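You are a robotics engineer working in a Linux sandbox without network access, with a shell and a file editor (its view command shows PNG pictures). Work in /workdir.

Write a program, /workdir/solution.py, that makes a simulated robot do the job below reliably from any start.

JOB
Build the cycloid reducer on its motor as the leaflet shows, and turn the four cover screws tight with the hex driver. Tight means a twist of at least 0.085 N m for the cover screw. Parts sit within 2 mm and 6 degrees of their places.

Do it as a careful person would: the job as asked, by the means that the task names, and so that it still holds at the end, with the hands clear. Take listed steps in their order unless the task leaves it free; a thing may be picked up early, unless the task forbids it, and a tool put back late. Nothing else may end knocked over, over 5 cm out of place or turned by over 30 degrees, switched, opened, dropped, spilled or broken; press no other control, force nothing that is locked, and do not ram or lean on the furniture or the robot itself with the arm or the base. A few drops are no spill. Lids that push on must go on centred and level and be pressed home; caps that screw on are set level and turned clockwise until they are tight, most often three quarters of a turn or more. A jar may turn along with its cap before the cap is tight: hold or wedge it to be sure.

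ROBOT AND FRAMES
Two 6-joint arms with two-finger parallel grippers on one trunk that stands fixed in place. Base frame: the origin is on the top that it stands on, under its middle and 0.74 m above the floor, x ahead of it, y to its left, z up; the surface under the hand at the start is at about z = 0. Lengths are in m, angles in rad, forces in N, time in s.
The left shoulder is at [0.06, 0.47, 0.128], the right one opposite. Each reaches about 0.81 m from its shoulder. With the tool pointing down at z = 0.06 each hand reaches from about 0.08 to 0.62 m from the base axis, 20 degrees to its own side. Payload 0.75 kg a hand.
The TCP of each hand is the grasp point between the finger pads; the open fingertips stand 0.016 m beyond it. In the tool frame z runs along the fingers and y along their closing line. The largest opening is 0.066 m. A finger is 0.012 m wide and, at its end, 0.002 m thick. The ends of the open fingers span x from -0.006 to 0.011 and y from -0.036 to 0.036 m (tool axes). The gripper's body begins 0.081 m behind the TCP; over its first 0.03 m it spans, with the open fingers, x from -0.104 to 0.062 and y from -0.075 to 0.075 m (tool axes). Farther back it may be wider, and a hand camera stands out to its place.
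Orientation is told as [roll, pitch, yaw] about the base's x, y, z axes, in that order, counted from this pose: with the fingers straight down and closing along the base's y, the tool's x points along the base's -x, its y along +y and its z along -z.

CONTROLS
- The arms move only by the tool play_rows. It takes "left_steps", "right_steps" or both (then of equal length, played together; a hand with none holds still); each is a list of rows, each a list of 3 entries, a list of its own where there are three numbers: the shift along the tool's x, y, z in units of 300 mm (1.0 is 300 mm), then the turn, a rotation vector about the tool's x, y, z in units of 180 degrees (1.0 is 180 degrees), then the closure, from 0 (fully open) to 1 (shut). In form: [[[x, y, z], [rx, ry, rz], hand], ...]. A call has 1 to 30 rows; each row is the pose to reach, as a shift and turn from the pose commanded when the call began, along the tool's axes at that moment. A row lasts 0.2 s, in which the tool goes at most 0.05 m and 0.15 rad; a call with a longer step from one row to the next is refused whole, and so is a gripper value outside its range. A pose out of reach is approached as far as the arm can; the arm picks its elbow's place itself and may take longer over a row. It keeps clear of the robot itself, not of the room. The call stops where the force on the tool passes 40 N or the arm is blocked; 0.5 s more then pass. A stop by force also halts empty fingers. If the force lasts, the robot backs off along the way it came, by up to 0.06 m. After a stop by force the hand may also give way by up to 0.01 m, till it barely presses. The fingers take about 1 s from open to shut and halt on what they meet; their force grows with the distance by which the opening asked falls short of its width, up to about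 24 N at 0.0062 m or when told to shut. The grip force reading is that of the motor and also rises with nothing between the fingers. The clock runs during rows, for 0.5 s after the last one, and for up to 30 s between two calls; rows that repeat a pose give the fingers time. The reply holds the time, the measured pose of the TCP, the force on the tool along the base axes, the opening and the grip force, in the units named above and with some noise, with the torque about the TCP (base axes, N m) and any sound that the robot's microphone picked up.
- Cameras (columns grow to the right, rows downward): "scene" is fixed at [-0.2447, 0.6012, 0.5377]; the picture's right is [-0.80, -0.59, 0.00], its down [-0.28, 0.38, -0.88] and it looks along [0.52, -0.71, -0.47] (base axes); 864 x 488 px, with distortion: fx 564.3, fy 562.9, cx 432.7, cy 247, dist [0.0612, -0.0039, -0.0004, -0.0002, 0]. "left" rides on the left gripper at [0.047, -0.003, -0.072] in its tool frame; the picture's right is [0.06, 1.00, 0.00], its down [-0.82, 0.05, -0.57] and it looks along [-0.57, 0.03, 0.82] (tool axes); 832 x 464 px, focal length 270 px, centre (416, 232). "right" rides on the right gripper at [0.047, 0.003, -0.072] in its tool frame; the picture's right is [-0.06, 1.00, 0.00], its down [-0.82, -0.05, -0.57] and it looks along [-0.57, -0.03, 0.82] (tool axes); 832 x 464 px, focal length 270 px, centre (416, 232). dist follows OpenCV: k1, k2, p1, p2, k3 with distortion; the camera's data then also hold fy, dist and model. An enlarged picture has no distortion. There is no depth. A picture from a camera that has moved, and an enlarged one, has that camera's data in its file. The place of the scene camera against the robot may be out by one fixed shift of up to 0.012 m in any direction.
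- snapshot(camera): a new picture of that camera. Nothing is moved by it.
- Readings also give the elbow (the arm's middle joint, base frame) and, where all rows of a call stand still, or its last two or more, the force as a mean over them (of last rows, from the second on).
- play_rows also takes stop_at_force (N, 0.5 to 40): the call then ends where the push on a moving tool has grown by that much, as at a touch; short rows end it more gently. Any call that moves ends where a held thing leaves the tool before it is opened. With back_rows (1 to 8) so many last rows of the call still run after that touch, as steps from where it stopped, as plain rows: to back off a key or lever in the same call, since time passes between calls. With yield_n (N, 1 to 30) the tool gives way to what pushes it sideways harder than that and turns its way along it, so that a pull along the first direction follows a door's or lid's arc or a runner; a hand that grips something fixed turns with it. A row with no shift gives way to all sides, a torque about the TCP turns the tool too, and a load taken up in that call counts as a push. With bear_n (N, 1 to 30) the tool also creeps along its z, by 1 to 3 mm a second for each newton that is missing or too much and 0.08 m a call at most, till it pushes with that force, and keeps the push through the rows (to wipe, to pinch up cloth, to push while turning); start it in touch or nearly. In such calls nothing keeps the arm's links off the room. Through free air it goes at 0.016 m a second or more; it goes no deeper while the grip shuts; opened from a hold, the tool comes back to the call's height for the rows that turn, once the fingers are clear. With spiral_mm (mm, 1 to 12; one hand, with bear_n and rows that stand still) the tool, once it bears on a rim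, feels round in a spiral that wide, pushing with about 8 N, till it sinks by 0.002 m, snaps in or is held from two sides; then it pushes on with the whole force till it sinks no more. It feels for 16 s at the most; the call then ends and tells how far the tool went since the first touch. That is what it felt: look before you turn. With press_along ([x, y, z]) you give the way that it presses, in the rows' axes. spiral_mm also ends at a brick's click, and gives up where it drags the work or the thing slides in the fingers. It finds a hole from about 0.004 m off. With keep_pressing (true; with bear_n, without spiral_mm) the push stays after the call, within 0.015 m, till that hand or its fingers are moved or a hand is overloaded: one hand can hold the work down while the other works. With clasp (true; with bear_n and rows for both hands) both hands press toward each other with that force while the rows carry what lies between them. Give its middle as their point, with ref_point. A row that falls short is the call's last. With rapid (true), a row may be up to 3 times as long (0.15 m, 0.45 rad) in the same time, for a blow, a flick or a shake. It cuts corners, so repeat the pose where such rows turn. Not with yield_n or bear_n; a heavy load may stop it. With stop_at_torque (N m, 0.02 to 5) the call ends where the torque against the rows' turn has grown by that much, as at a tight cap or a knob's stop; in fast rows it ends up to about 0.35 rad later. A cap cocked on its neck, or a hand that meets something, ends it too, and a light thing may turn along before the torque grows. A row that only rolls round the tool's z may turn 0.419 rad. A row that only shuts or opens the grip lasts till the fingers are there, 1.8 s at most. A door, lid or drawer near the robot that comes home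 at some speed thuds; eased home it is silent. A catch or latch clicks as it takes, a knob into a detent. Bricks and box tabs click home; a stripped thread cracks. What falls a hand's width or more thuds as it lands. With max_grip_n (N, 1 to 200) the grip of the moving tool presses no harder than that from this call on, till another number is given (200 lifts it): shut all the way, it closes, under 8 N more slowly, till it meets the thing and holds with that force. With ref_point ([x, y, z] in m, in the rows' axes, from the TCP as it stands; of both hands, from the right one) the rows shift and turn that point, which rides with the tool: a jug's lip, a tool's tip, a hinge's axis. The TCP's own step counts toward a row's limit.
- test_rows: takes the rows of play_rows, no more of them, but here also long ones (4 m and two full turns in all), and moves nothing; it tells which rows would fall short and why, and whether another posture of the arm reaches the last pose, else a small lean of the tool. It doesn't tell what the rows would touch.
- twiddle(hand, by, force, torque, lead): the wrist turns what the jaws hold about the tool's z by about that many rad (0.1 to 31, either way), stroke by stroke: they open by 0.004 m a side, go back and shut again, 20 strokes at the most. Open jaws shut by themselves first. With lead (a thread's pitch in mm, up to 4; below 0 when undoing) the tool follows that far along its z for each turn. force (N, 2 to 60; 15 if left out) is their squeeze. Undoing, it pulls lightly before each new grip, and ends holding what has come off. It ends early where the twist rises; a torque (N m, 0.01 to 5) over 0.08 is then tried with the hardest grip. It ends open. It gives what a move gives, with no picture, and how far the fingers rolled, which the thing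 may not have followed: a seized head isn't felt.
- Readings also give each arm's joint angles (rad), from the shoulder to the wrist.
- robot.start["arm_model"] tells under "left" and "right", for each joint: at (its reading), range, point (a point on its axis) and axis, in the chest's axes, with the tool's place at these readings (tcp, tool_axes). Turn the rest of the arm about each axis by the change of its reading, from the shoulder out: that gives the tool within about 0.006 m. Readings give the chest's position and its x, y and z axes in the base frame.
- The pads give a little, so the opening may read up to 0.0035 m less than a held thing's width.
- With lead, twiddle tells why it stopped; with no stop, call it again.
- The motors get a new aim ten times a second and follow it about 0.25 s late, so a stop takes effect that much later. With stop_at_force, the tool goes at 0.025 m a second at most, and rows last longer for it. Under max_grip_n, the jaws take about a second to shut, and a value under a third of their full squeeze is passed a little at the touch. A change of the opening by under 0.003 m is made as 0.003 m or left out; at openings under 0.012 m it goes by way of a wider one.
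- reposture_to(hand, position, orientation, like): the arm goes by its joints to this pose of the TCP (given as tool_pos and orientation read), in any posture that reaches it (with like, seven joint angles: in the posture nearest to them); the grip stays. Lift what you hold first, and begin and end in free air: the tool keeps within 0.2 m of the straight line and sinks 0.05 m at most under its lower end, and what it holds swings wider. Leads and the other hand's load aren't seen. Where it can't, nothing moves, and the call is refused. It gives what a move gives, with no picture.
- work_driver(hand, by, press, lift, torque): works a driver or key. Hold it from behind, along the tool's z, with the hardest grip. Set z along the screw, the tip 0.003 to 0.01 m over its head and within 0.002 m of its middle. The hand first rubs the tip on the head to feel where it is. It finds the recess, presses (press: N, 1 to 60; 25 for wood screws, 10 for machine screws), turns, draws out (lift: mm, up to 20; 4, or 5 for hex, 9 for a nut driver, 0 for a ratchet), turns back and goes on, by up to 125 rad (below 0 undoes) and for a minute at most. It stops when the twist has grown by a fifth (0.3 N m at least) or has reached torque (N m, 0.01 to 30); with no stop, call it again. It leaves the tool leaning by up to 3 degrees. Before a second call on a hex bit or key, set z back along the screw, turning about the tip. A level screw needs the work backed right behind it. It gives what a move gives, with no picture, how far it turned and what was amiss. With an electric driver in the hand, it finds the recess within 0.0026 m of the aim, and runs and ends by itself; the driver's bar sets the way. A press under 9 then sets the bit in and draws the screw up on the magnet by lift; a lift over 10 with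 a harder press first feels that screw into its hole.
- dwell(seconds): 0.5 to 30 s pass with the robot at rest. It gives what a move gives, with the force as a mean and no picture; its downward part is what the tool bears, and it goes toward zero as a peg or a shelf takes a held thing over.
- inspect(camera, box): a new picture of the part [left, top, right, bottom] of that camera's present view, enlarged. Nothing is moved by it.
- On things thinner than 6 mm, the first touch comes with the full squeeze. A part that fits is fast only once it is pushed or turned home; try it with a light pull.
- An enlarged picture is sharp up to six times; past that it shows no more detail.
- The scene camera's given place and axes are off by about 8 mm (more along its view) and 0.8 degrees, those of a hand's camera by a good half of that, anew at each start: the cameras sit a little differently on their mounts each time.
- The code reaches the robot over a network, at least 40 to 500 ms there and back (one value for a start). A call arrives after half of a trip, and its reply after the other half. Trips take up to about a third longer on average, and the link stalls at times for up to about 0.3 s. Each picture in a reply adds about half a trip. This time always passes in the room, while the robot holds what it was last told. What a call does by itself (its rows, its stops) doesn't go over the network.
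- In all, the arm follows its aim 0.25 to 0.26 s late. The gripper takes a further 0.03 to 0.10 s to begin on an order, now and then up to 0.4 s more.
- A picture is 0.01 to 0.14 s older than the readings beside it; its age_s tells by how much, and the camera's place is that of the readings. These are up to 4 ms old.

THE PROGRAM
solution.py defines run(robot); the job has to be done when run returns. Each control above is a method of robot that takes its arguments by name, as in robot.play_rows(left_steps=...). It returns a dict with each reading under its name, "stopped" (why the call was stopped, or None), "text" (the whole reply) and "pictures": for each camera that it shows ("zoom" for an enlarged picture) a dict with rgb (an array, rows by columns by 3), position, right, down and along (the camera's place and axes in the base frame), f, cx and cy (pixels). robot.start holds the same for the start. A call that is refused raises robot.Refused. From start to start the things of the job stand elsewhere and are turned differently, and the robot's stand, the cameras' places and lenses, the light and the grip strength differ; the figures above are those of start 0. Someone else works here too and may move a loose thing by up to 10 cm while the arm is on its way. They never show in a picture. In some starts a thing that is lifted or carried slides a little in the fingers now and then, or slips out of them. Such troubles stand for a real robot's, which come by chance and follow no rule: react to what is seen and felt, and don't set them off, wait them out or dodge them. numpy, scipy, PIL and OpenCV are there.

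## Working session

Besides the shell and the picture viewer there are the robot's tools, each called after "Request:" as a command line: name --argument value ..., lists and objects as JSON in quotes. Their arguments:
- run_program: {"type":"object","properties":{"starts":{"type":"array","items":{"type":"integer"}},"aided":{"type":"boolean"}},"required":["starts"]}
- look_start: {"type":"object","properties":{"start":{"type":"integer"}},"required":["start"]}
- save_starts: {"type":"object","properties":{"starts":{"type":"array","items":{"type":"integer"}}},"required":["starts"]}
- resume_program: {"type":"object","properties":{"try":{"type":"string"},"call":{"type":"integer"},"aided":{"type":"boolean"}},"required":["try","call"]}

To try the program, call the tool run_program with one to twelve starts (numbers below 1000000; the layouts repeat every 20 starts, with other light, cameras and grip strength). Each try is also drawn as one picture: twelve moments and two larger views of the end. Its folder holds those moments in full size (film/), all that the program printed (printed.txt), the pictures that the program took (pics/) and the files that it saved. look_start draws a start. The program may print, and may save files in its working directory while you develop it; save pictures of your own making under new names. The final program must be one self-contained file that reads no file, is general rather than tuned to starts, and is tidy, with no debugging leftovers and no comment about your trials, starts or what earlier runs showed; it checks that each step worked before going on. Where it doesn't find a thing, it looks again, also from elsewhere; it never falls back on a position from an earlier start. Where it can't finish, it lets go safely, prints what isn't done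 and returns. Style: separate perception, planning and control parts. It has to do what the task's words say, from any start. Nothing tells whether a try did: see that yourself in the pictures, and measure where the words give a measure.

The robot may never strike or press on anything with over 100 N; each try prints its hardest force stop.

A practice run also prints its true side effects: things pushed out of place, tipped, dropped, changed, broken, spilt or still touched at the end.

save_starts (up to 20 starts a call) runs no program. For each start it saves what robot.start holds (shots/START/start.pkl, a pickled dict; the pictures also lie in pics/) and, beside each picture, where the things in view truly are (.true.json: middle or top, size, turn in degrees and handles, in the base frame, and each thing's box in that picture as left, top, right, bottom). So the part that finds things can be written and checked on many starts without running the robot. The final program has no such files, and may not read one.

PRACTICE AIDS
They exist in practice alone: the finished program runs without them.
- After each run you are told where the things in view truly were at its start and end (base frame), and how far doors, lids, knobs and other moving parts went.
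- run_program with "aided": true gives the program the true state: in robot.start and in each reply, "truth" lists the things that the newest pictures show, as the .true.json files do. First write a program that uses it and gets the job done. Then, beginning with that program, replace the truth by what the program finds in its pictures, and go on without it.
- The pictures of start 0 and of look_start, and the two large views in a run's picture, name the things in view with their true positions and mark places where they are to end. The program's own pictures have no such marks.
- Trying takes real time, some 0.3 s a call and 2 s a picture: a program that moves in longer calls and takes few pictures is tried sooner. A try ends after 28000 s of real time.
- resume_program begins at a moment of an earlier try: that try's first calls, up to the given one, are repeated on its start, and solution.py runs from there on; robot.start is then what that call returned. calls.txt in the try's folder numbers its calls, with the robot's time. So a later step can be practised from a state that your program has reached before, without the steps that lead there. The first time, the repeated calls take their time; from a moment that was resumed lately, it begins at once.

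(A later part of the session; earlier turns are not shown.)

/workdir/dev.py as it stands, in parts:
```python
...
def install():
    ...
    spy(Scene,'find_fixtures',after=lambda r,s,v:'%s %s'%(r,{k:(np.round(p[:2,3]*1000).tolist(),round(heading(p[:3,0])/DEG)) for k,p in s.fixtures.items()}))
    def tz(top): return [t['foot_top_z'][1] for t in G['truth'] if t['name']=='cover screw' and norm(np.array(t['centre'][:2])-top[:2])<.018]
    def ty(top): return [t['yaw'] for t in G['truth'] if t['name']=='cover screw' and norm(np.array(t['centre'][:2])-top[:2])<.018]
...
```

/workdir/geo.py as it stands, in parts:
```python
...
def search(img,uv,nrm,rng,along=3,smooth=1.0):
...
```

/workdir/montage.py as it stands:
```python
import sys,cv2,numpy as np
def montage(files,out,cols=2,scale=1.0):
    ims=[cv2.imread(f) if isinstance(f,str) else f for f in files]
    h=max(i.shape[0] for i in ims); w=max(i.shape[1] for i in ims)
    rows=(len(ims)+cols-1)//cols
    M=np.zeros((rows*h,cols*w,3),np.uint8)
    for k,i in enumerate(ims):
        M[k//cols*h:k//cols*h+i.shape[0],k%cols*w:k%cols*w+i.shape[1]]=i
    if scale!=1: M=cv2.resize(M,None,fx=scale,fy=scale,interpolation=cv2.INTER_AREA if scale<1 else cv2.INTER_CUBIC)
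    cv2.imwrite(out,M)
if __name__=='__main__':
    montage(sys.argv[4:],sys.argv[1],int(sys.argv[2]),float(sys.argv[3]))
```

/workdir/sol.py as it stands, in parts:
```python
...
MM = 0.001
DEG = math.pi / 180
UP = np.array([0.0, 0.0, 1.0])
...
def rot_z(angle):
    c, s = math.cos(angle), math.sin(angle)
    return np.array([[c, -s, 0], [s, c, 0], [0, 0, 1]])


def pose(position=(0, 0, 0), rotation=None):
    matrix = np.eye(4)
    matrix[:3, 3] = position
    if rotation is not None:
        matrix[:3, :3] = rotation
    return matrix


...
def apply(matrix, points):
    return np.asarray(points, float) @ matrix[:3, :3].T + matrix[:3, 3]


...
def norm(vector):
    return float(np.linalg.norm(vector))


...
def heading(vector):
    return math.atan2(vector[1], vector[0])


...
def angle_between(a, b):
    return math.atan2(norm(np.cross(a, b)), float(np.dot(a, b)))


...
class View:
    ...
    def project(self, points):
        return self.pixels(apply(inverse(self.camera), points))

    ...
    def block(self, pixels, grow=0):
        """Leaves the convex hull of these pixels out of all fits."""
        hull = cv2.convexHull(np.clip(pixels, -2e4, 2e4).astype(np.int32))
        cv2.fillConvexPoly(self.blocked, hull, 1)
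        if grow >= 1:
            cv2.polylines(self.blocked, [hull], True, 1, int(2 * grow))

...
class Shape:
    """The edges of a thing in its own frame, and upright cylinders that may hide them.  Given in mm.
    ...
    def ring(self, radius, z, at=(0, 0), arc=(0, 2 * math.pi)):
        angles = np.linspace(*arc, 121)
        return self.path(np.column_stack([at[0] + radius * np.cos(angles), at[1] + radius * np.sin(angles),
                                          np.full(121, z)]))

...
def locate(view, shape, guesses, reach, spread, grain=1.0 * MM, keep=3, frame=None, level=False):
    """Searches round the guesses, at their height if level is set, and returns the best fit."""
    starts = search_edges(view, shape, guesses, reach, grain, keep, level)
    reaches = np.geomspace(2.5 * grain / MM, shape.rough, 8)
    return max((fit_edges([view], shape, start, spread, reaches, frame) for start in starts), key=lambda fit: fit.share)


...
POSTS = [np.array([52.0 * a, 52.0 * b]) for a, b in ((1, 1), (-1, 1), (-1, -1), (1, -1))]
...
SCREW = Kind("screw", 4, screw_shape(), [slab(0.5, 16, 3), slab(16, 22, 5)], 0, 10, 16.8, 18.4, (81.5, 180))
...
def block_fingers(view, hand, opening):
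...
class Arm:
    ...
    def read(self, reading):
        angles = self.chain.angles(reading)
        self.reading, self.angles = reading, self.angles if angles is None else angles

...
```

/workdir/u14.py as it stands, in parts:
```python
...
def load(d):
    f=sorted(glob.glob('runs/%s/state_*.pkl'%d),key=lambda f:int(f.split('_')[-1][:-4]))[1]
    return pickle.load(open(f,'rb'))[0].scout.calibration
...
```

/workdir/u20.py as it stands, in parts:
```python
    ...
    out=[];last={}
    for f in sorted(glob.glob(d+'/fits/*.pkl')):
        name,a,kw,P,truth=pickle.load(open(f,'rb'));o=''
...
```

View /workdir/v/m.png

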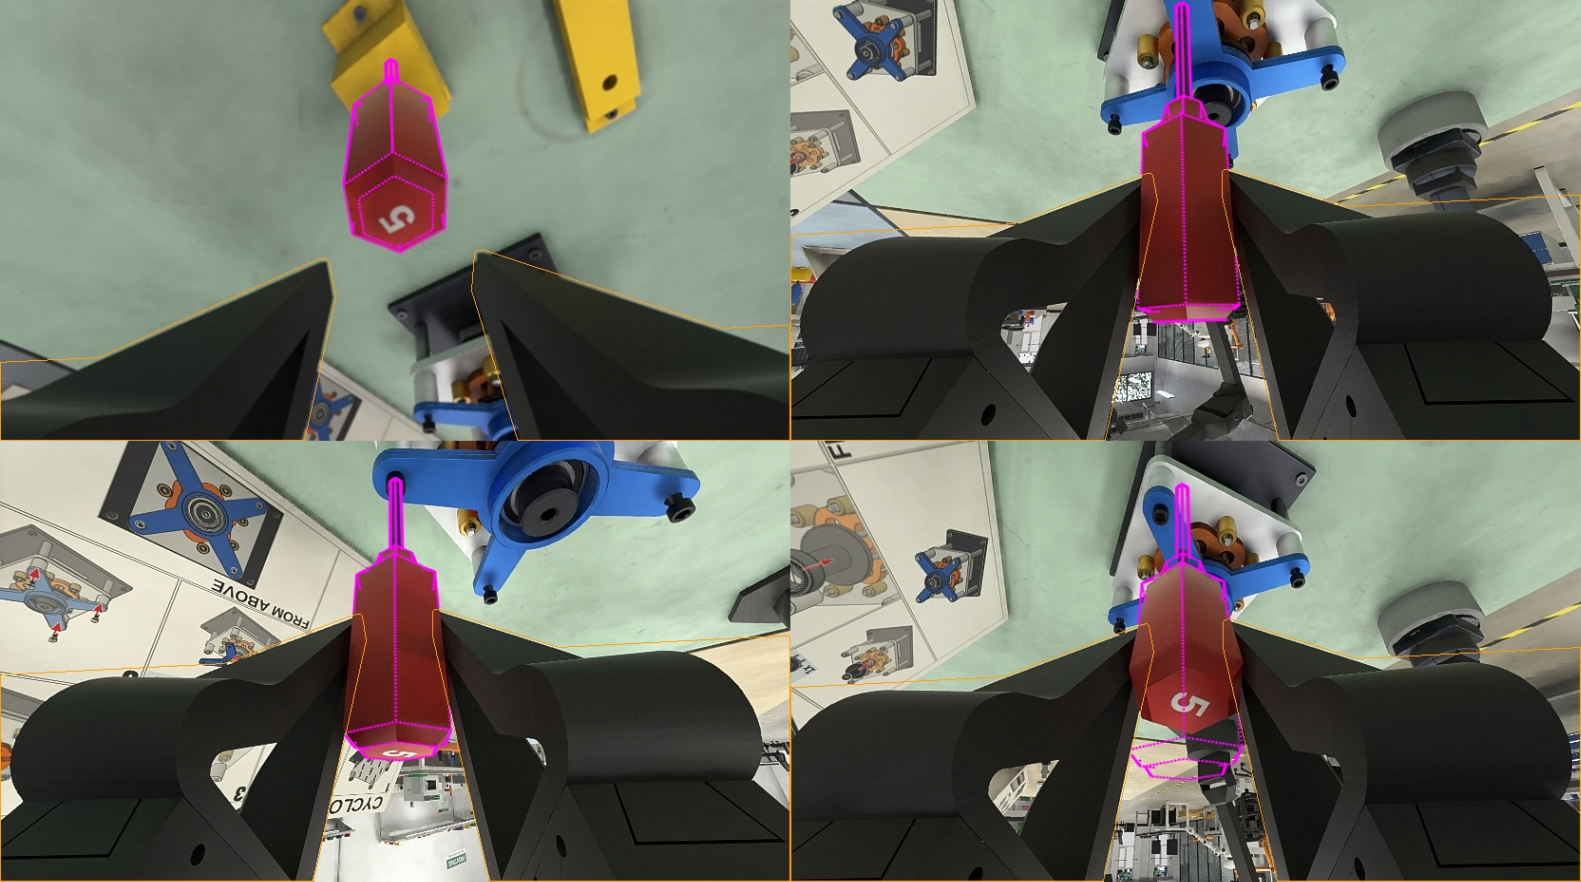

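```bash
cd /workdir && grep "turn ->\|peck" runs/063_start138/log.txt | cut -c1-250 | sed 's/ aim.*tip/ tip/' | tail -14; echo; grep -c peck runs/063_start12[35]/log.txt runs/063_start138/log.txt; grep -c OUT runs/063_start12[35]/log.txt runs/063_start138/log.txt; echo; awk '/===== screw 0/,0' runs/063_start125/log.txt | cut -c1-190 | head -110
```

```text
[1230 1735s]  peck yaw 178 ([-2]) tip [ 0.3 -0.1 -3.6] in left 1.8 T [0.101] held [ 0.2 -3.4 -1.8 -2.6 -0.4 -0.4] Q0.14 hy -153
[1231 1739s]  turn -> 55 tip [ 1.5  0.4 -3.5]  Q0.08/0.0
[1237 1750s]  peck yaw 178 ([-2]) tip [ 0.4 -0.4 -3.3] in left 1.4 T [0.101] held [ 0.  -3.1 -1.4 -2.5 -0.3 -0.5] Q0.18 hy -153
[1245 1762s]  turn -> 55 tip [ 1.7  0.3 -3.6]  Q0.17/0.0 Q0.09/0.0 Q0.05/0.0 Q0.02/0.0 Q0.08/0.0 Q0.13/0.0 Q0.11/0.0 Q0.13/0.0
[1251 1773s]  peck yaw 178 ([-2]) tip [ 0.7 -0.2 -3.8] in left 1.1 T [0.1] held [-0.1 -2.8 -1.4 -2.3 -0.2 -0.6] Q0.13 hy -153
[1259 1785s]  turn -> 55 tip [ 0.9  0.4 -3.6]  Q0.09/0.0 Q0.10/0.0 Q0.07/0.0 Q0.00/0.0 Q0.05/0.0 Q0.09/0.0 Q0.13/0.0 Q0.09/0.0
[1265 1796s]  peck yaw 178 ([0]) tip [ 0.2 -0.7 -3.6] in left 0.8 T [0.1] held [ 0.2 -3.1 -1.1 -2.5 -0.4 -0.6] Q0.14 hy -153
[1273 1808s]  turn -> 55 tip [ 1.5  0.5 -3.5]  Q0.15/0.0 Q0.12/0.0 Q0.04/0.0 Q0.01/0.0 Q0.06/0.0 Q0.11/0.0 Q0.13/0.0 Q0.15/0.0
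[1279 1819s]  peck yaw 178 ([-2]) tip [-0.6 -0.1 -4. ] in left 0.4 T [0.1] held [-0.1 -2.6 -0.9 -2.2 -0.2 -0.5] Q0.13 hy -153
[1287 1830s]  turn -> 55 tip [ 0.7  0.8 -3.7]  Q0.12/0.0 Q0.14/0.0 Q0.07/0.0 Q-0.01/0.0 Q0.07/0.0 Q0.11/0.0 Q0.07/0.0 Q0.12/0.0
[1293 1841s]  peck yaw 178 ([-2]) tip [ 1.  -0.9 -3.3] in left 0.1 T [0.099] held [-0.2 -3.2 -0.2 -2.7 -0.2 -0.5] Q0.15 hy -153
[1301 1853s]  turn -> 55 tip [ 1.2  0.1 -3.6]  Q0.14/0.0 Q0.10/0.0 Q0.04/0.0 Q0.04/0.0 Q0.05/0.0 Q0.06/0.0 Q0.10/0.0 Q0.09/0.0
[1307 1864s]  peck yaw 178 ([-1]) tip [ 0.5 -0.6 -3.4] in left -0.2 T [0.099] held [ 0.2 -3.  -0.  -2.4 -0.4 -0.5] Q0.16 hy -153
[1311 1871s]  turn -> 55 tip [ 0.7  0.3 -3.6] STOP Q0.11/0.0 Q0.26/0.0 Q0.31/0.0 Q0.39/0.0!

runs/063_start123/log.txt:32
runs/063_start125/log.txt:180
runs/063_start138/log.txt:36
runs/063_start123/log.txt:13
runs/063_start125/log.txt:0
runs/063_start138/log.txt:13

[518 899s] fit ===== screw 0
[522 909s]  080_fallen_screw 0.99/174 [-0.6  0.3 -0.2  0.   0.   4.7] true-err [2.5 2.3 0.3] tilt 81 0.1s
[522 909s]  take left screw at [260.  58.   5.] lean 40 cost 0.0
[525 915s]   081_resting_screw 0.99/98 [-0.3  0.2 -0.1  0.   0.  -0.1] true-err [2.2 2.5 0.4] tilt 81 0.0s
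[528 919s]   sink -> [ 0.5  0.4  0.4  0.2 -0.2  0.2] trim [-0.1  0.8  1.3]
[533 927s]   lower -> [ 0.7 -0.7  0.9 -0.3 -0.3  0.1] F[-1.0, 0.6, 6.1]
[535 930s]  take -> w 8.7
[537 938s]  insert left lean 41
[538 938s]   082_held_screw 0.95/203 [-0.5  0.4 -1.8 -0.5  2.4  0. ] true-err [ 4.6  3.3 -0.3] tilt 3 0.1s
[539 938s]   083_assembly 0.71/199 [ 0.2  0.2  0.2  0.3 -0.1 -0.5]  0.2s
[542 943s]   sink -> [-0.2  0.2 -3.8  0.3  0.2 -0.1] trim [-0.8 -0.1  1.7]
[544 947s]   lower -> [ 1.4 -2.1  8.7 -0.6 -0.2  0.2] F[2.0, -2.5, 7.7]
[546 948s]   084_held_screw 0.96/204 [-0.   0.1 -0.   0.7  0.3  0. ] true-err [ 4.3  3.1 -0.1] tilt 1 0.1s
[547 948s]   085_assembly 0.69/186 [ 0.2  0.5 -1.6  0.4 -0.7 -0.4]  0.2s
[550 954s]   sink -> [-0.2  0.1  2.1 -0.1 -0.   0.2] trim [-1.5  0.1  1.7]
[553 958s]   lower -> [-0.5 -2.3 10.2 -0.8 -0.3 -0.3] F[1.9, -1.9, 6.6]
[555 959s]   086_held_screw 0.96/205 [ 0.   0.  -0.   0.2 -0.1  0. ] true-err [ 4.7  3.6 -0.4] tilt 1 0.1s
[556 959s]   087_assembly 0.69/179 [ 0.4  0.5 -1.8  0.4 -0.8 -0.4]  0.2s
[559 965s]   sink -> [-1.  -1.2 -0.3 -0.1  0.2 -0.1] trim [-0.1  0.8 -0.4]
[562 970s]   lower -> [ 0.7 -2.5 10.1 -0.9 -0.4 -0.1] F[1.6, -1.5, 8.4]
[564 971s]   088_held_screw 0.94/209 [-0.1  0.2  0.1  1.5  0.5  0.1] true-err [ 4.7  3.2 -0.2] tilt 2 0.1s
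[565 971s]   089_assembly 0.71/178 [ 0.4  0.6 -1.6  0.3 -0.7 -0.4]  0.2s
[568 976s]   sink -> [-0.8 -0.7 -0.3 -0.2  0.1 -0.4] trim [-0.1  1.4  1.2]
[571 980s]   lower -> [ 1.6 -0.9 10.  -0.7 -0.4  0.4] F[2.2, -1.9, 8.0]
[573 982s]   090_held_screw 0.94/209 [-0.   0.1  0.   0.5  0.1  0. ] true-err [ 4.4  3.6 -0.5] tilt 1 0.1s
[574 982s]   091_assembly 0.67/163 [ 0.3  0.3 -0.   0.2 -0.3 -0.3]  0.2s
[577 987s]   sink -> [-0.2 -0.5  1.3 -0.1  0.1 -0.1] trim [0.  1.4 1. ]
[583 996s]   lower -> [-0.1  0.5 -1.4 -0.   0.1  0.1] F[2.5, -2.4, 2.5]
[587 1000s]  092_seated_screw 0.96/190 [ 0.2 -0.2 -0.7  0.5  0.2  0. ] true-err [ 4.4  3.2 -0.6] tilt 0 0.1s
[587 1000s] fit ===== screw 1
[591 1011s]  093_fallen_screw 0.99/160 [-2.1 -0.8 -0.3  0.1  0.   4.3] true-err [4.  2.2 0.2] tilt 81 0.1s
[591 1011s]  take left screw at [161. -78.   5.] lean 32 cost 0.4
[594 1016s]   094_resting_screw 0.99/112 [ 0.2  0.1 -0.4  0.   0.  -0.1] true-err [4.3 2.3 0.2] tilt 81 0.0s
[597 1020s]   sink -> [-0.2 -1.   0.6 -0.1  0.1 -0.1] trim [-0.9  0.4  1.2]
[602 1029s]   lower -> [ 0.2 -0.1  0.7 -0.3 -0.1 -0.1] F[0.1, 2.8, 10.5]
[604 1032s]  take -> w 8.4
[605 1039s]  insert left lean 49
[606 1039s]   095_held_screw 0.77/227 [-0.4 -0.3 -2.5 -3.5 -0.1 -0. ] true-err [ 4.3  3.9 -0.9] tilt 5 0.1s
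[607 1039s]   096_assembly 0.77/243 [ 0.4  0.2 -0.2  0.1 -0.4  0.2]  0.2s
[610 1044s]   sink -> [-0.5  0.6 -2.1 -0.2  0.1 -0. ] trim [-1.4  1.   2.4]
[613 1048s]   lower -> [ 0.6  0.4  8.  -0.2 -0.5 -0. ] F[0.2, -2.4, 6.5]
[615 1050s]   097_held_screw 0.82/229 [-0.1 -0.1 -0.  -0.7  0.9  0.1] true-err [ 4.2  3.9 -0.9] tilt 1 0.1s
[616 1050s]   098_assembly 0.73/243 [ 0.   0.2  0.4 -0.3 -0.1  0.1]  0.2s
[619 1055s]   sink -> [-0.   0.4  0.5  0.2 -0.1 -0.1] trim [-1.7  0.2  2.2]
[622 1060s]   lower -> [ 0.5 -1.   7.8 -0.4 -0.5 -0.2] F[0.5, -2.3, 7.5]
[624 1061s]   099_held_screw 0.77/229 [-0.1  0.   0.1  0.1  0.1  0.1] true-err [ 4.4  3.  -0.4] tilt 0 0.1s
[625 1061s]   100_assembly 0.75/248 [ 0.3  0.1  0.4 -0.2 -0.1  0.1]  0.2s
[628 1067s]   sink -> [-0.7 -0.1 -0.3 -0.3  0.   0.1] trim [-0.5  0.2  1.1]
[631 1071s]   lower -> [ 1.2 -0.9  8.2 -0.2 -0.5  0.1] F[-0.5, -1.6, 7.7]
[633 1072s]   101_held_screw 0.78/230 [ 0.1 -0.1 -0.2 -0.5 -0.1 -0. ] true-err [ 3.8  3.2 -0.5] tilt 0 0.1s
[634 1072s]   102_assembly 0.73/243 [ 0.3  0.2  0.1 -0.2 -0.2  0.1]  0.3s
[637 1078s]   sink -> [ 0.9  0.6  1.2 -0.  -0.4  0.3] trim [-0.9  1.1  0.1]
[640 1082s]   lower -> [ 1.1 -1.1  8.  -0.  -0.7 -0.1] F[-0.5, 0.9, 7.9]
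[642 1084s]   103_held_screw 0.79/214 [ 1.  -0.2 -1.2 -0.3 -2.8 -0.2] true-err [ 5.   2.9 -1.9] tilt 2 0.1s
[643 1084s]   104_assembly 0.71/247 [ 0.2 -0.1  0.  -0.1 -0.2  0.1]  0.3s
[646 1089s]   sink -> [-0.5 -0.2 -0.2  0.1  0.2 -0. ] trim [-0.5  1.4  0.2]
[652 1097s]   lower -> [ 0.2  0.  -3.   0.1  0.  -0.1] F[1.6, -2.8, -1.5]
[656 1102s]  105_seated_screw 0.98/191 [ 0.4 -0.  -0.7  0.2  1.1 -0. ] true-err [ 4.1  3.6 -0.6] tilt 0 0.0s
[656 1102s] fit ===== screw 2
[661 1116s]  106_fallen_screw 0.96/194 [-1.3 -0.9 -0.6 -0.   0.  -6.7] true-err [ 4.8  2.  -0.1] tilt 81 0.1s
[661 1116s]  take right screw at [241. -98.   5.] lean 0 cost 0.0
[664 1122s]   107_resting_screw 0.98/180 [ 0.2  0.4 -1.4 -0.   0.   0.4] true-err [ 5.   2.5 -0.9] tilt 81 0.0s
[667 1127s]   sink -> [ 0.6  0.2  0.3 -0.1 -0.1 -0.2] trim [ 0.3 -0.4  0.7]
[672 1134s]   lower -> [ 0.6 -0.4  0.3  0.1 -0.3  0.2] F[-0.1, 0.0, 1.0]
[674 1137s]  take -> w 8.7
[674 1137s]  set_down [ 159.1 -150.     2.9]
[678 1144s]   sink -> [ 0.1  0.5 -0.3  0.  -0.1 -0.2] trim [ 0.1 -1.   0.4]
[681 1148s]   lower -> [-0.  -0.3 -1.8  0.2 -0.2  0.3] F[0.1, 0.2, 7.4]
[687 1158s]  108_fallen_screw 0.96/195 [-2.   0.  -1.3  0.  -0.   1.3] true-err [ 5.   2.  -0.8] tilt 81 0.1s
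[687 1158s]  take right screw at [ 168. -150.    5.] lean 40 cost 0.0
[690 1165s]   109_resting_screw 1.00/101 [ 0.2 -0.4 -0.8  0.  -0.  -0.1] true-err [ 5.3  1.7 -0.2] tilt 81 0.0s
[693 1170s]   sink -> [-0.2  0.8  0.1 -0.2  0.2 -0.1] trim [-0.  -0.1  0.8]
[698 1177s]   lower -> [ 0.1  0.3  0.3 -0.3  0.2  0. ] F[-1.4, -2.3, 7.8]
[700 1180s]  take -> w 8.7
[701 1185s]  insert right lean 41
[702 1185s]   110_held_screw 0.84/201 [ 1.   0.2 -1.5 -0.  -1.4 -0. ] true-err [ 3.8  2.4 -2.2] tilt 1 0.1s
[703 1185s]   111_assembly 0.49/833 [-0.5 -0.4  0.1 -0.5 -0.4  0.1]  0.3s
[706 1190s]   sink -> [ 0.1  0.4  1.4  0.   0.  -0.1] trim [-1.5 -0.7 -0.6]
[709 1194s]   lower -> [ 1.   2.1  8.9  0.6 -0.6  0.3] F[0.4, 1.9, 9.9]
[711 1196s]   112_held_screw 0.86/182 [ 1.6  0.8 -1.2  3.5 -6.9 -0. ] true-err [ 4.7  3.3 -4.3] tilt 2 0.1s
[712 1196s]   113_assembly 0.50/843 [-1.1 -0.6  0.3 -0.6 -0.4 -0. ]  0.3s
[715 1201s]   sink -> [-0.5  0.1  0.9 -0.2  0.1  0.2] trim [-0.9 -1.5  0.7]
[719 1208s]   lower -> [ 1.3  0.4  7.1  0.6 -0.7 -0. ] F[0.5, 2.5, 9.4]
[721 1209s]   114_held_screw 0.83/156 [ 0.4  0.1 -0.7  0.1 -1.6 -0. ] true-err [ 5.4  3.1 -4.8] tilt 11 0.1s
[722 1209s]   115_assembly 0.46/930 [-0.6 -0.4  0.2 -0.5 -0.4  0.1]  0.3s
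[725 1216s]   sink -> [-0.1 -0.9 -1.8 -0.3  0.2 -0.1] trim [-1.4 -1.1 -0.7]
[729 1222s]   lower -> [ 1.9  1.4  5.9  0.6 -0.5  0. ] F[1.4, 1.4, 8.7]
[731 1223s]   116_held_screw 0.69/154 [ 0.9  0.6 -3.9  0.9 -1.   0.1] true-err [ 6.9  4.8 -9.2] tilt 20 0.1s
[731 1223s]   117_held_screw 0.76/153 [ 1.   0.7 -5.6  1.3 -1.2 -0. ] true-err [  7.    4.8 -10.9] tilt 20 0.1s
[732 1223s]   118_assembly 0.45/923 [-0.7 -0.4  0.1 -0.4 -0.4  0.2]  0.3s
[735 1229s]   sink -> [ 0.5 -0.1  1.4  0.   0.1 -0.1] trim [-0.6 -0.6 -1. ]
[741 1237s]   lower -> [ 0.6  0.7 -0.1  0.2 -0.2  0.1] F[2.3, 7.4, 1.6]
[745 1241s]  119_seated_screw 0.43/157 [-0.   0.1 -2.  -0.  -0.3  0. ] true-err [ 2.5 -1.3 -5.7] tilt 81 0.0s
[745 1241s] fit ===== screw 3
[749 1251s]  120_fallen_screw 0.98/174 [-0.6 -0.3 -0.1 -0.   0.  -3.6] true-err [5.5 3.6 0.4] tilt 81 0.1s
[749 1251s]  take right screw at [ 422. -165.    5.] lean 0 cost 0.0
[752 1257s]   121_resting_screw 0.98/163 [-0.1 -0.5 -0.2 -0.   0.1  0. ] true-err [5.5 3.1 0.3] tilt 81 0.0s
[755 1263s]   sink -> [-0.2  0.3 -0.4 -0.1  0.1  0.1] trim [ 0.  -1.2  0.1]
[760 1269s]   lower -> [ 0.1 -0.3 -2.  -0.1  0.   0.1] F[-1.7, -3.2, -1.6]
[762 1272s]  take -> w 8.7
[762 1272s]  set_down [240.9   0.    2.9]
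[766 1282s]   sink -> [ 0.5 -0.4 -1.7 -0.4  0.   0.1] trim [-1.1 -0.7  1.1]
[769 1287s]   lower -> [ 0.5  0.7 -1.6 -0.1 -0.2 -0.1] F[-1.6, -7.1, 3.2]
[775 1297s]  122_fallen_screw 0.98/184 [-0.4  1.4 -1.5  0.   0.1 -0.8] true-err [ 3.6  2.4 -0.9] tilt 81 0.1s
[775 1297s]  take left screw at [230.   1.   5.] lean 40 cost 0.0
[779 1308s]   123_resting_screw 0.99/98 [-0.5 -0.2 -0.8  0.   0.   0.2] true-err [ 3.1  2.2 -0.2] tilt 81 0.0s
[782 1313s]   sink -> [-0.1  0.5 -0.5  0.2  0.1 -0.1] trim [0. 1. 1.]
[787 1321s]   lower -> [ 0.1 -0.8  1.2 -0.1 -0.1 -0.2] F[-2.0, 7.4, 7.6]
[789 1324s]  take -> w 8.4
[790 1330s]  insert left lean 42
```

```bash
cd /workdir && cat > u40.py <<'E'
import re,glob,sys
for f in sorted(glob.glob(sys.argv[1]+'/log.txt')):
    L=open(f).read().split('\n');out=[];cur=None
    for l in L:
        m=re.search(r'===== (\w+) (\d)',l)
        if m: kind=m.group(1);cur=None
        m=re.search(r'insert (\w+) lean (\d+)',l)
        if m: cur=[kind,m.group(1)[0],m.group(2),0];out.append(cur)
        if cur and 'sink' in l: cur[3]+=1
        if cur and 'seated_' in l: cur.append(re.search(r'seated_\w+ (\S+)/',l).group(1));cur=None
    print(f.split('/')[1],' '.join('%s%s:%d%s'%(c[0][:2],c[1]+c[2] if c[0]=='screw' else '',c[3],'(%s)'%c[4] if len(c)>4 and float(c[4])<.6 else '') for c in out))
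E
python3 u40.py 'runs/063*'; python3 u40.py 'runs/052*'; python3 montage.py v/m.png 2 0.95 runs/063_start125/fits/082_held_screw.jpg runs/063_start125/fits/083_assembly.jpg runs/063_start125/fits/110_held_screw.jpg runs/063_start125/fits/111_assembly.jpg
```

```text
063_start120 ro:1 ro:1 ro:1 ro:1 ro:1 ro:1 ro:2 ca:1 di:1 fl:1(0.55) be:1(0.49) co:1 scr42:1 scr41:1 scr42:1 scr41:10
063_start121 
063_start123 ro:1 ro:1 ro:2 ro:3 ro:1 ro:1 ro:1 ca:3 di:7 fl:1 be:1 co:1 scl41:4(0.38) scr41:3 scr42:3 scl41:11 scr42:1 scr41:1
063_start125 ro:1 ro:1 ro:1 ro:1 ro:1 ro:1 ro:1 ca:1 di:1 fl:1 be:1(0.45) co:1 scl41:5 scl49:5 scr41:4(0.43) scl42:5
063_start126 ro:1 ro:1 ro:1 ro:4 ro:6 ro:6 ro:1 ca:1 di:1 fl:1(0.59) be:1 co:1 scl41:11 scr41:1 scr42:1(0.30)
063_start128 ro:1 ro:1 ro:1 ro:1 ro:1 ro:1 ro:1 ca:1 di:2 fl:1 be:1(0.22)
063_start129 ro:1 ro:1 ro:1 ro:1 ro:1 ro:1 ro:1 ca:1 di:1 fl:1(0.59) be:1 co:1 scl41:4 scr49:6 scr42:3 scl42:2(0.14)
063_start130 
063_start135 
063_start136 ro:1 ro:1 ro:1 ro:1 ro:2 ro:1 ro:1 ca:1 di:1 fl:1 be:1(0.57) co:1 scr42:6(0.37) scl42:3(0.22)
063_start137 ro:4 ro:4 ro:2 ro:1 ro:1 ro:4 ro:1 ca:2 di:5 fl:1 be:1(0.29)
063_start138 ro:1 ro:2 ro:1 ro:1 ro:1 ro:4 ro:1 ca:1 di:1 fl:1(0.59) be:1(0.45) co:1 scr41:1 scr42:3 scr41:2 scl41:9
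052_start7 scr42:1 scr42:1 scr41:1 scr42:5 scr34:2 scr35:2
```

View /workdir/v/m.png

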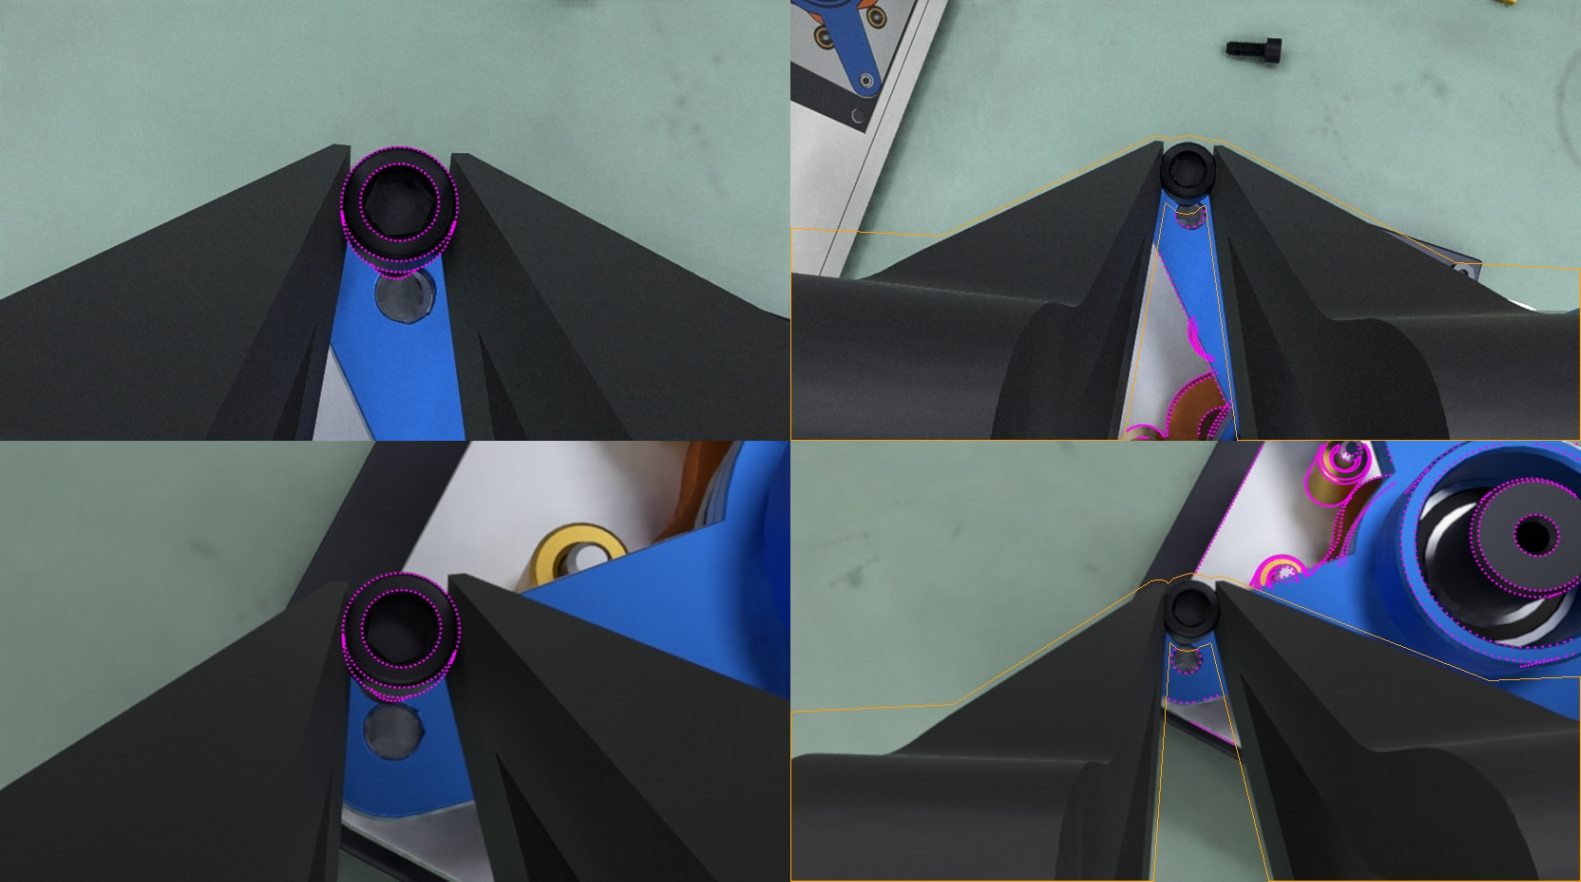

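```bash
cd /workdir && cat > u41.py <<'E'
from dev import *
import glob
hole=Shape(0.3).ring(3.3,0)
for run in sys.argv[1:]:
    fs=sorted(glob.glob(run+'/fits/*.pkl'))
    for f,g in zip(fs,fs[1:]):
        if 'held_screw' in f and 'assembly' in g:
            _,a,kw,S,T=pickle.load(open(f,'rb'));_,b,_,M,_=pickle.load(open(g,'rb'))
            v,hand=a[0],a[2]
            tip=S[:3,3]
            P=min((apply(M,np.array([*p,32.7])*MM) for p in POSTS),key=lambda p:norm(p-tip))
            v.blocked[:]=0;block_fingers(v,hand,0.0087);v.blocked[:]=0
            v.block(v.project(apply(S,SCREW.points)),4)
            fit=locate(v,hole,[pose(P)],0.003,[0.003,0.003,0.0002]+[0.002]*3,0.3*MM,level=True)
            R=rot_z(heading(hand[:3,1])-math.pi/2)
            sight=angle_between(apply(S,SCREW.height*UP)-v.camera[:3,3],-S[:3,2])/DEG
            tt=[t['tilt'] for t in T if t['name']=='cover screw' and norm(np.array(t['centre'])-apply(S,SCREW.middle))<.015]
            print(f[5:].replace('/fits',''  )[4:16],'hole %.2f/%d'%(fit.share,fit.count),'seen-assembly (hand x,y)',((fit.pose[:3,3]-P)@R*1000)[:2],'sight %.0f'%sight,'tilt fit %.1f'%(angle_between(S[:3,2],UP)/DEG),'true',tt)
E
python3 u41.py runs/063_start12[0356] | cut -c1-150 | awk 'NR%1==0' | head -90
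```

```text
start120/089 hole 0.69/35 seen-assembly (hand x,y) [ 0. -1.] sight 14 tilt fit 0.6 true [1]
start120/094 hole 0.72/50 seen-assembly (hand x,y) [0.8 0.3] sight 13 tilt fit 1.4 true [2]
start120/099 hole 0.61/49 seen-assembly (hand x,y) [ 0.3 -1.3] sight 13 tilt fit 2.3 true [3]
start120/106 hole 0.79/28 seen-assembly (hand x,y) [ 0.  -0.9] sight 14 tilt fit 0.5 true [1]
start120/108 hole 0.79/29 seen-assembly (hand x,y) [ 0.1 -1. ] sight 15 tilt fit 1.7 true [1]
start120/110 hole 0.75/40 seen-assembly (hand x,y) [-0. -1.] sight 15 tilt fit 0.6 true [0]
start120/112 hole 0.80/35 seen-assembly (hand x,y) [ 0.1 -1. ] sight 15 tilt fit 0.4 true [0]
start120/114 hole 1.00/21 seen-assembly (hand x,y) [ 0.1 -1. ] sight 16 tilt fit 0.9 true [1]
start120/116 hole 0.72/36 seen-assembly (hand x,y) [ 0.1 -1.2] sight 16 tilt fit 0.4 true [0]
start120/118 hole 0.82/40 seen-assembly (hand x,y) [ 0.1 -1. ] sight 17 tilt fit 0.9 true [0]
start120/120 hole 0.67/43 seen-assembly (hand x,y) [ 0.2 -0.9] sight 17 tilt fit 0.3 true [0]
start120/122 hole 0.82/38 seen-assembly (hand x,y) [ 0.1 -1. ] sight 17 tilt fit 0.1 true [0]
start120/124 hole 0.91/32 seen-assembly (hand x,y) [ 0.3 -1. ] sight 17 tilt fit 0.6 true [0]
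start123/122 hole 0.85/33 seen-assembly (hand x,y) [-0.1 -0.4] sight 11 tilt fit 3.3 true [4]
start123/124 hole 0.88/32 seen-assembly (hand x,y) [-0.4 -3.2] sight 5 tilt fit 6.6 true [3]
start123/126 hole 0.00/0 seen-assembly (hand x,y) [-2.8 -3.1] sight 3 tilt fit 2.8 true [15]
start123/128 hole 0.00/0 seen-assembly (hand x,y) [-2.8 -3.1] sight 3 tilt fit 0.2 true [22]
start123/133 hole 0.82/39 seen-assembly (hand x,y) [-0.  -0.8] sight 24 tilt fit 6.0 true [5]
start123/135 hole 0.67/69 seen-assembly (hand x,y) [ 0.2 -0.7] sight 24 tilt fit 0.9 true [3]
start123/137 hole 0.54/69 seen-assembly (hand x,y) [ 0.  -0.8] sight 24 tilt fit 0.2 true [2]
start123/142 hole 0.88/42 seen-assembly (hand x,y) [ 0.2 -0.6] sight 17 tilt fit 0.9 true [1]
start123/144 hole 0.85/47 seen-assembly (hand x,y) [ 0.4 -0.5] sight 17 tilt fit 1.4 true [1]
start123/146 hole 0.66/47 seen-assembly (hand x,y) [ 0.3 -0.4] sight 18 tilt fit 1.6 true [1]
start123/153 hole 0.48/46 seen-assembly (hand x,y) [0.2 0.4] sight 15 tilt fit 3.0 true [4]
start123/155 hole 0.40/53 seen-assembly (hand x,y) [0.4 0.4] sight 15 tilt fit 2.7 true [3]
start123/157 hole 0.48/44 seen-assembly (hand x,y) [0.2 0.4] sight 16 tilt fit 2.0 true [2]
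start123/159 hole 0.79/42 seen-assembly (hand x,y) [0.6 0.6] sight 16 tilt fit 1.0 true [1]
start123/161 hole 0.55/49 seen-assembly (hand x,y) [0.6 0.6] sight 16 tilt fit 0.8 true [1]
start123/163 hole 0.51/47 seen-assembly (hand x,y) [0.4 0.5] sight 16 tilt fit 0.5 true [1]
start123/165 hole 0.57/54 seen-assembly (hand x,y) [0.5 0.5] sight 17 tilt fit 1.4 true [2]
start123/167 hole 0.71/42 seen-assembly (hand x,y) [0.3 0.1] sight 17 tilt fit 1.5 true [2]
start123/169 hole 0.53/53 seen-assembly (hand x,y) [0.6 0.6] sight 17 tilt fit 0.7 true [1]
start123/171 hole 0.42/52 seen-assembly (hand x,y) [0.4 0.5] sight 17 tilt fit 0.7 true [1]
start123/175 hole 0.90/40 seen-assembly (hand x,y) [0.7 0.7] sight 17 tilt fit 0.5 true [0]
start123/182 hole 0.79/42 seen-assembly (hand x,y) [-0.4  0.2] sight 17 tilt fit 1.1 true [1]
start125/082 hole 0.75/51 seen-assembly (hand x,y) [0.8 0.2] sight 14 tilt fit 2.4 true [3]
start125/084 hole 0.88/66 seen-assembly (hand x,y) [0.1 0.1] sight 14 tilt fit 1.1 true [1]
start125/086 hole 0.81/57 seen-assembly (hand x,y) [0.1 0. ] sight 15 tilt fit 1.3 true [1]
start125/088 hole 0.70/53 seen-assembly (hand x,y) [0.1 0. ] sight 16 tilt fit 2.3 true [2]
start125/090 hole 0.77/52 seen-assembly (hand x,y) [0.7 0.2] sight 17 tilt fit 1.3 true [1]
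start125/095 hole 0.62/69 seen-assembly (hand x,y) [ 0.2 -0. ] sight 20 tilt fit 3.4 true [5]
start125/097 hole 0.65/69 seen-assembly (hand x,y) [0.5 0.2] sight 21 tilt fit 0.7 true [1]
start125/099 hole 0.57/69 seen-assembly (hand x,y) [0.4 0.2] sight 21 tilt fit 0.1 true [0]
start125/101 hole 0.74/69 seen-assembly (hand x,y) [0.5 0.2] sight 21 tilt fit 0.5 true [0]
start125/103 hole 0.58/69 seen-assembly (hand x,y) [ 0.4 -0.1] sight 18 tilt fit 3.1 true [2]
start125/110 hole 0.75/65 seen-assembly (hand x,y) [0.5 0.2] sight 13 tilt fit 1.6 true [1]
start125/112 hole 0.72/43 seen-assembly (hand x,y) [0.5 0.6] sight 5 tilt fit 7.9 true [2]
start125/114 hole 0.70/10 seen-assembly (hand x,y) [-2.3 -3.3] sight 4 tilt fit 1.9 true [11]
start125/117 hole 0.00/0 seen-assembly (hand x,y) [-2.4 -2.3] sight 3 tilt fit 1.9 true [20]
start125/124 hole 0.88/48 seen-assembly (hand x,y) [ 0.2 -0.2] sight 13 tilt fit 2.8 true [4]
start125/126 hole 0.76/50 seen-assembly (hand x,y) [ 0.1 -0. ] sight 13 tilt fit 0.5 true [0]
start125/128 hole 0.96/51 seen-assembly (hand x,y) [ 0.  -0.3] sight 13 tilt fit 1.0 true [1]
start125/130 hole 0.77/57 seen-assembly (hand x,y) [ 0.1 -0.1] sight 14 tilt fit 1.0 true [1]
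start125/132 hole 0.82/45 seen-assembly (hand x,y) [ 0.2 -0.2] sight 14 tilt fit 0.9 true [1]
start126/117 hole 0.72/67 seen-assembly (hand x,y) [0.4 0.2] sight 13 tilt fit 0.4 true [1]
start126/119 hole 0.72/40 seen-assembly (hand x,y) [0.2 0.1] sight 14 tilt fit 1.3 true [1]
start126/121 hole 0.67/33 seen-assembly (hand x,y) [0.2 0.2] sight 16 tilt fit 1.6 true [1]
start126/123 hole 0.49/55 seen-assembly (hand x,y) [0.3 0.2] sight 16 tilt fit 0.2 true [0]
start126/125 hole 0.70/46 seen-assembly (hand x,y) [0.2 0.1] sight 17 tilt fit 1.1 true [1]
start126/127 hole 0.44/43 seen-assembly (hand x,y) [0.1 0. ] sight 18 tilt fit 1.7 true [2]
start126/129 hole 0.72/58 seen-assembly (hand x,y) [ 0.7 -0.1] sight 19 tilt fit 0.8 true [1]
start126/131 hole 0.51/69 seen-assembly (hand x,y) [ 0.5 -0. ] sight 20 tilt fit 1.1 true [1]
start126/133 hole 0.57/51 seen-assembly (hand x,y) [2.9 0.1] sight 20 tilt fit 0.2 true [0]
start126/135 hole 0.35/40 seen-assembly (hand x,y) [1.6 1.7] sight 21 tilt fit 1.2 true [1]
start126/139 hole 0.85/39 seen-assembly (hand x,y) [0.5 1.3] sight 14 tilt fit 1.8 true [2]
start126/146 hole 0.96/49 seen-assembly (hand x,y) [-1.   0.1] sight 15 tilt fit 1.6 true [2]
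```

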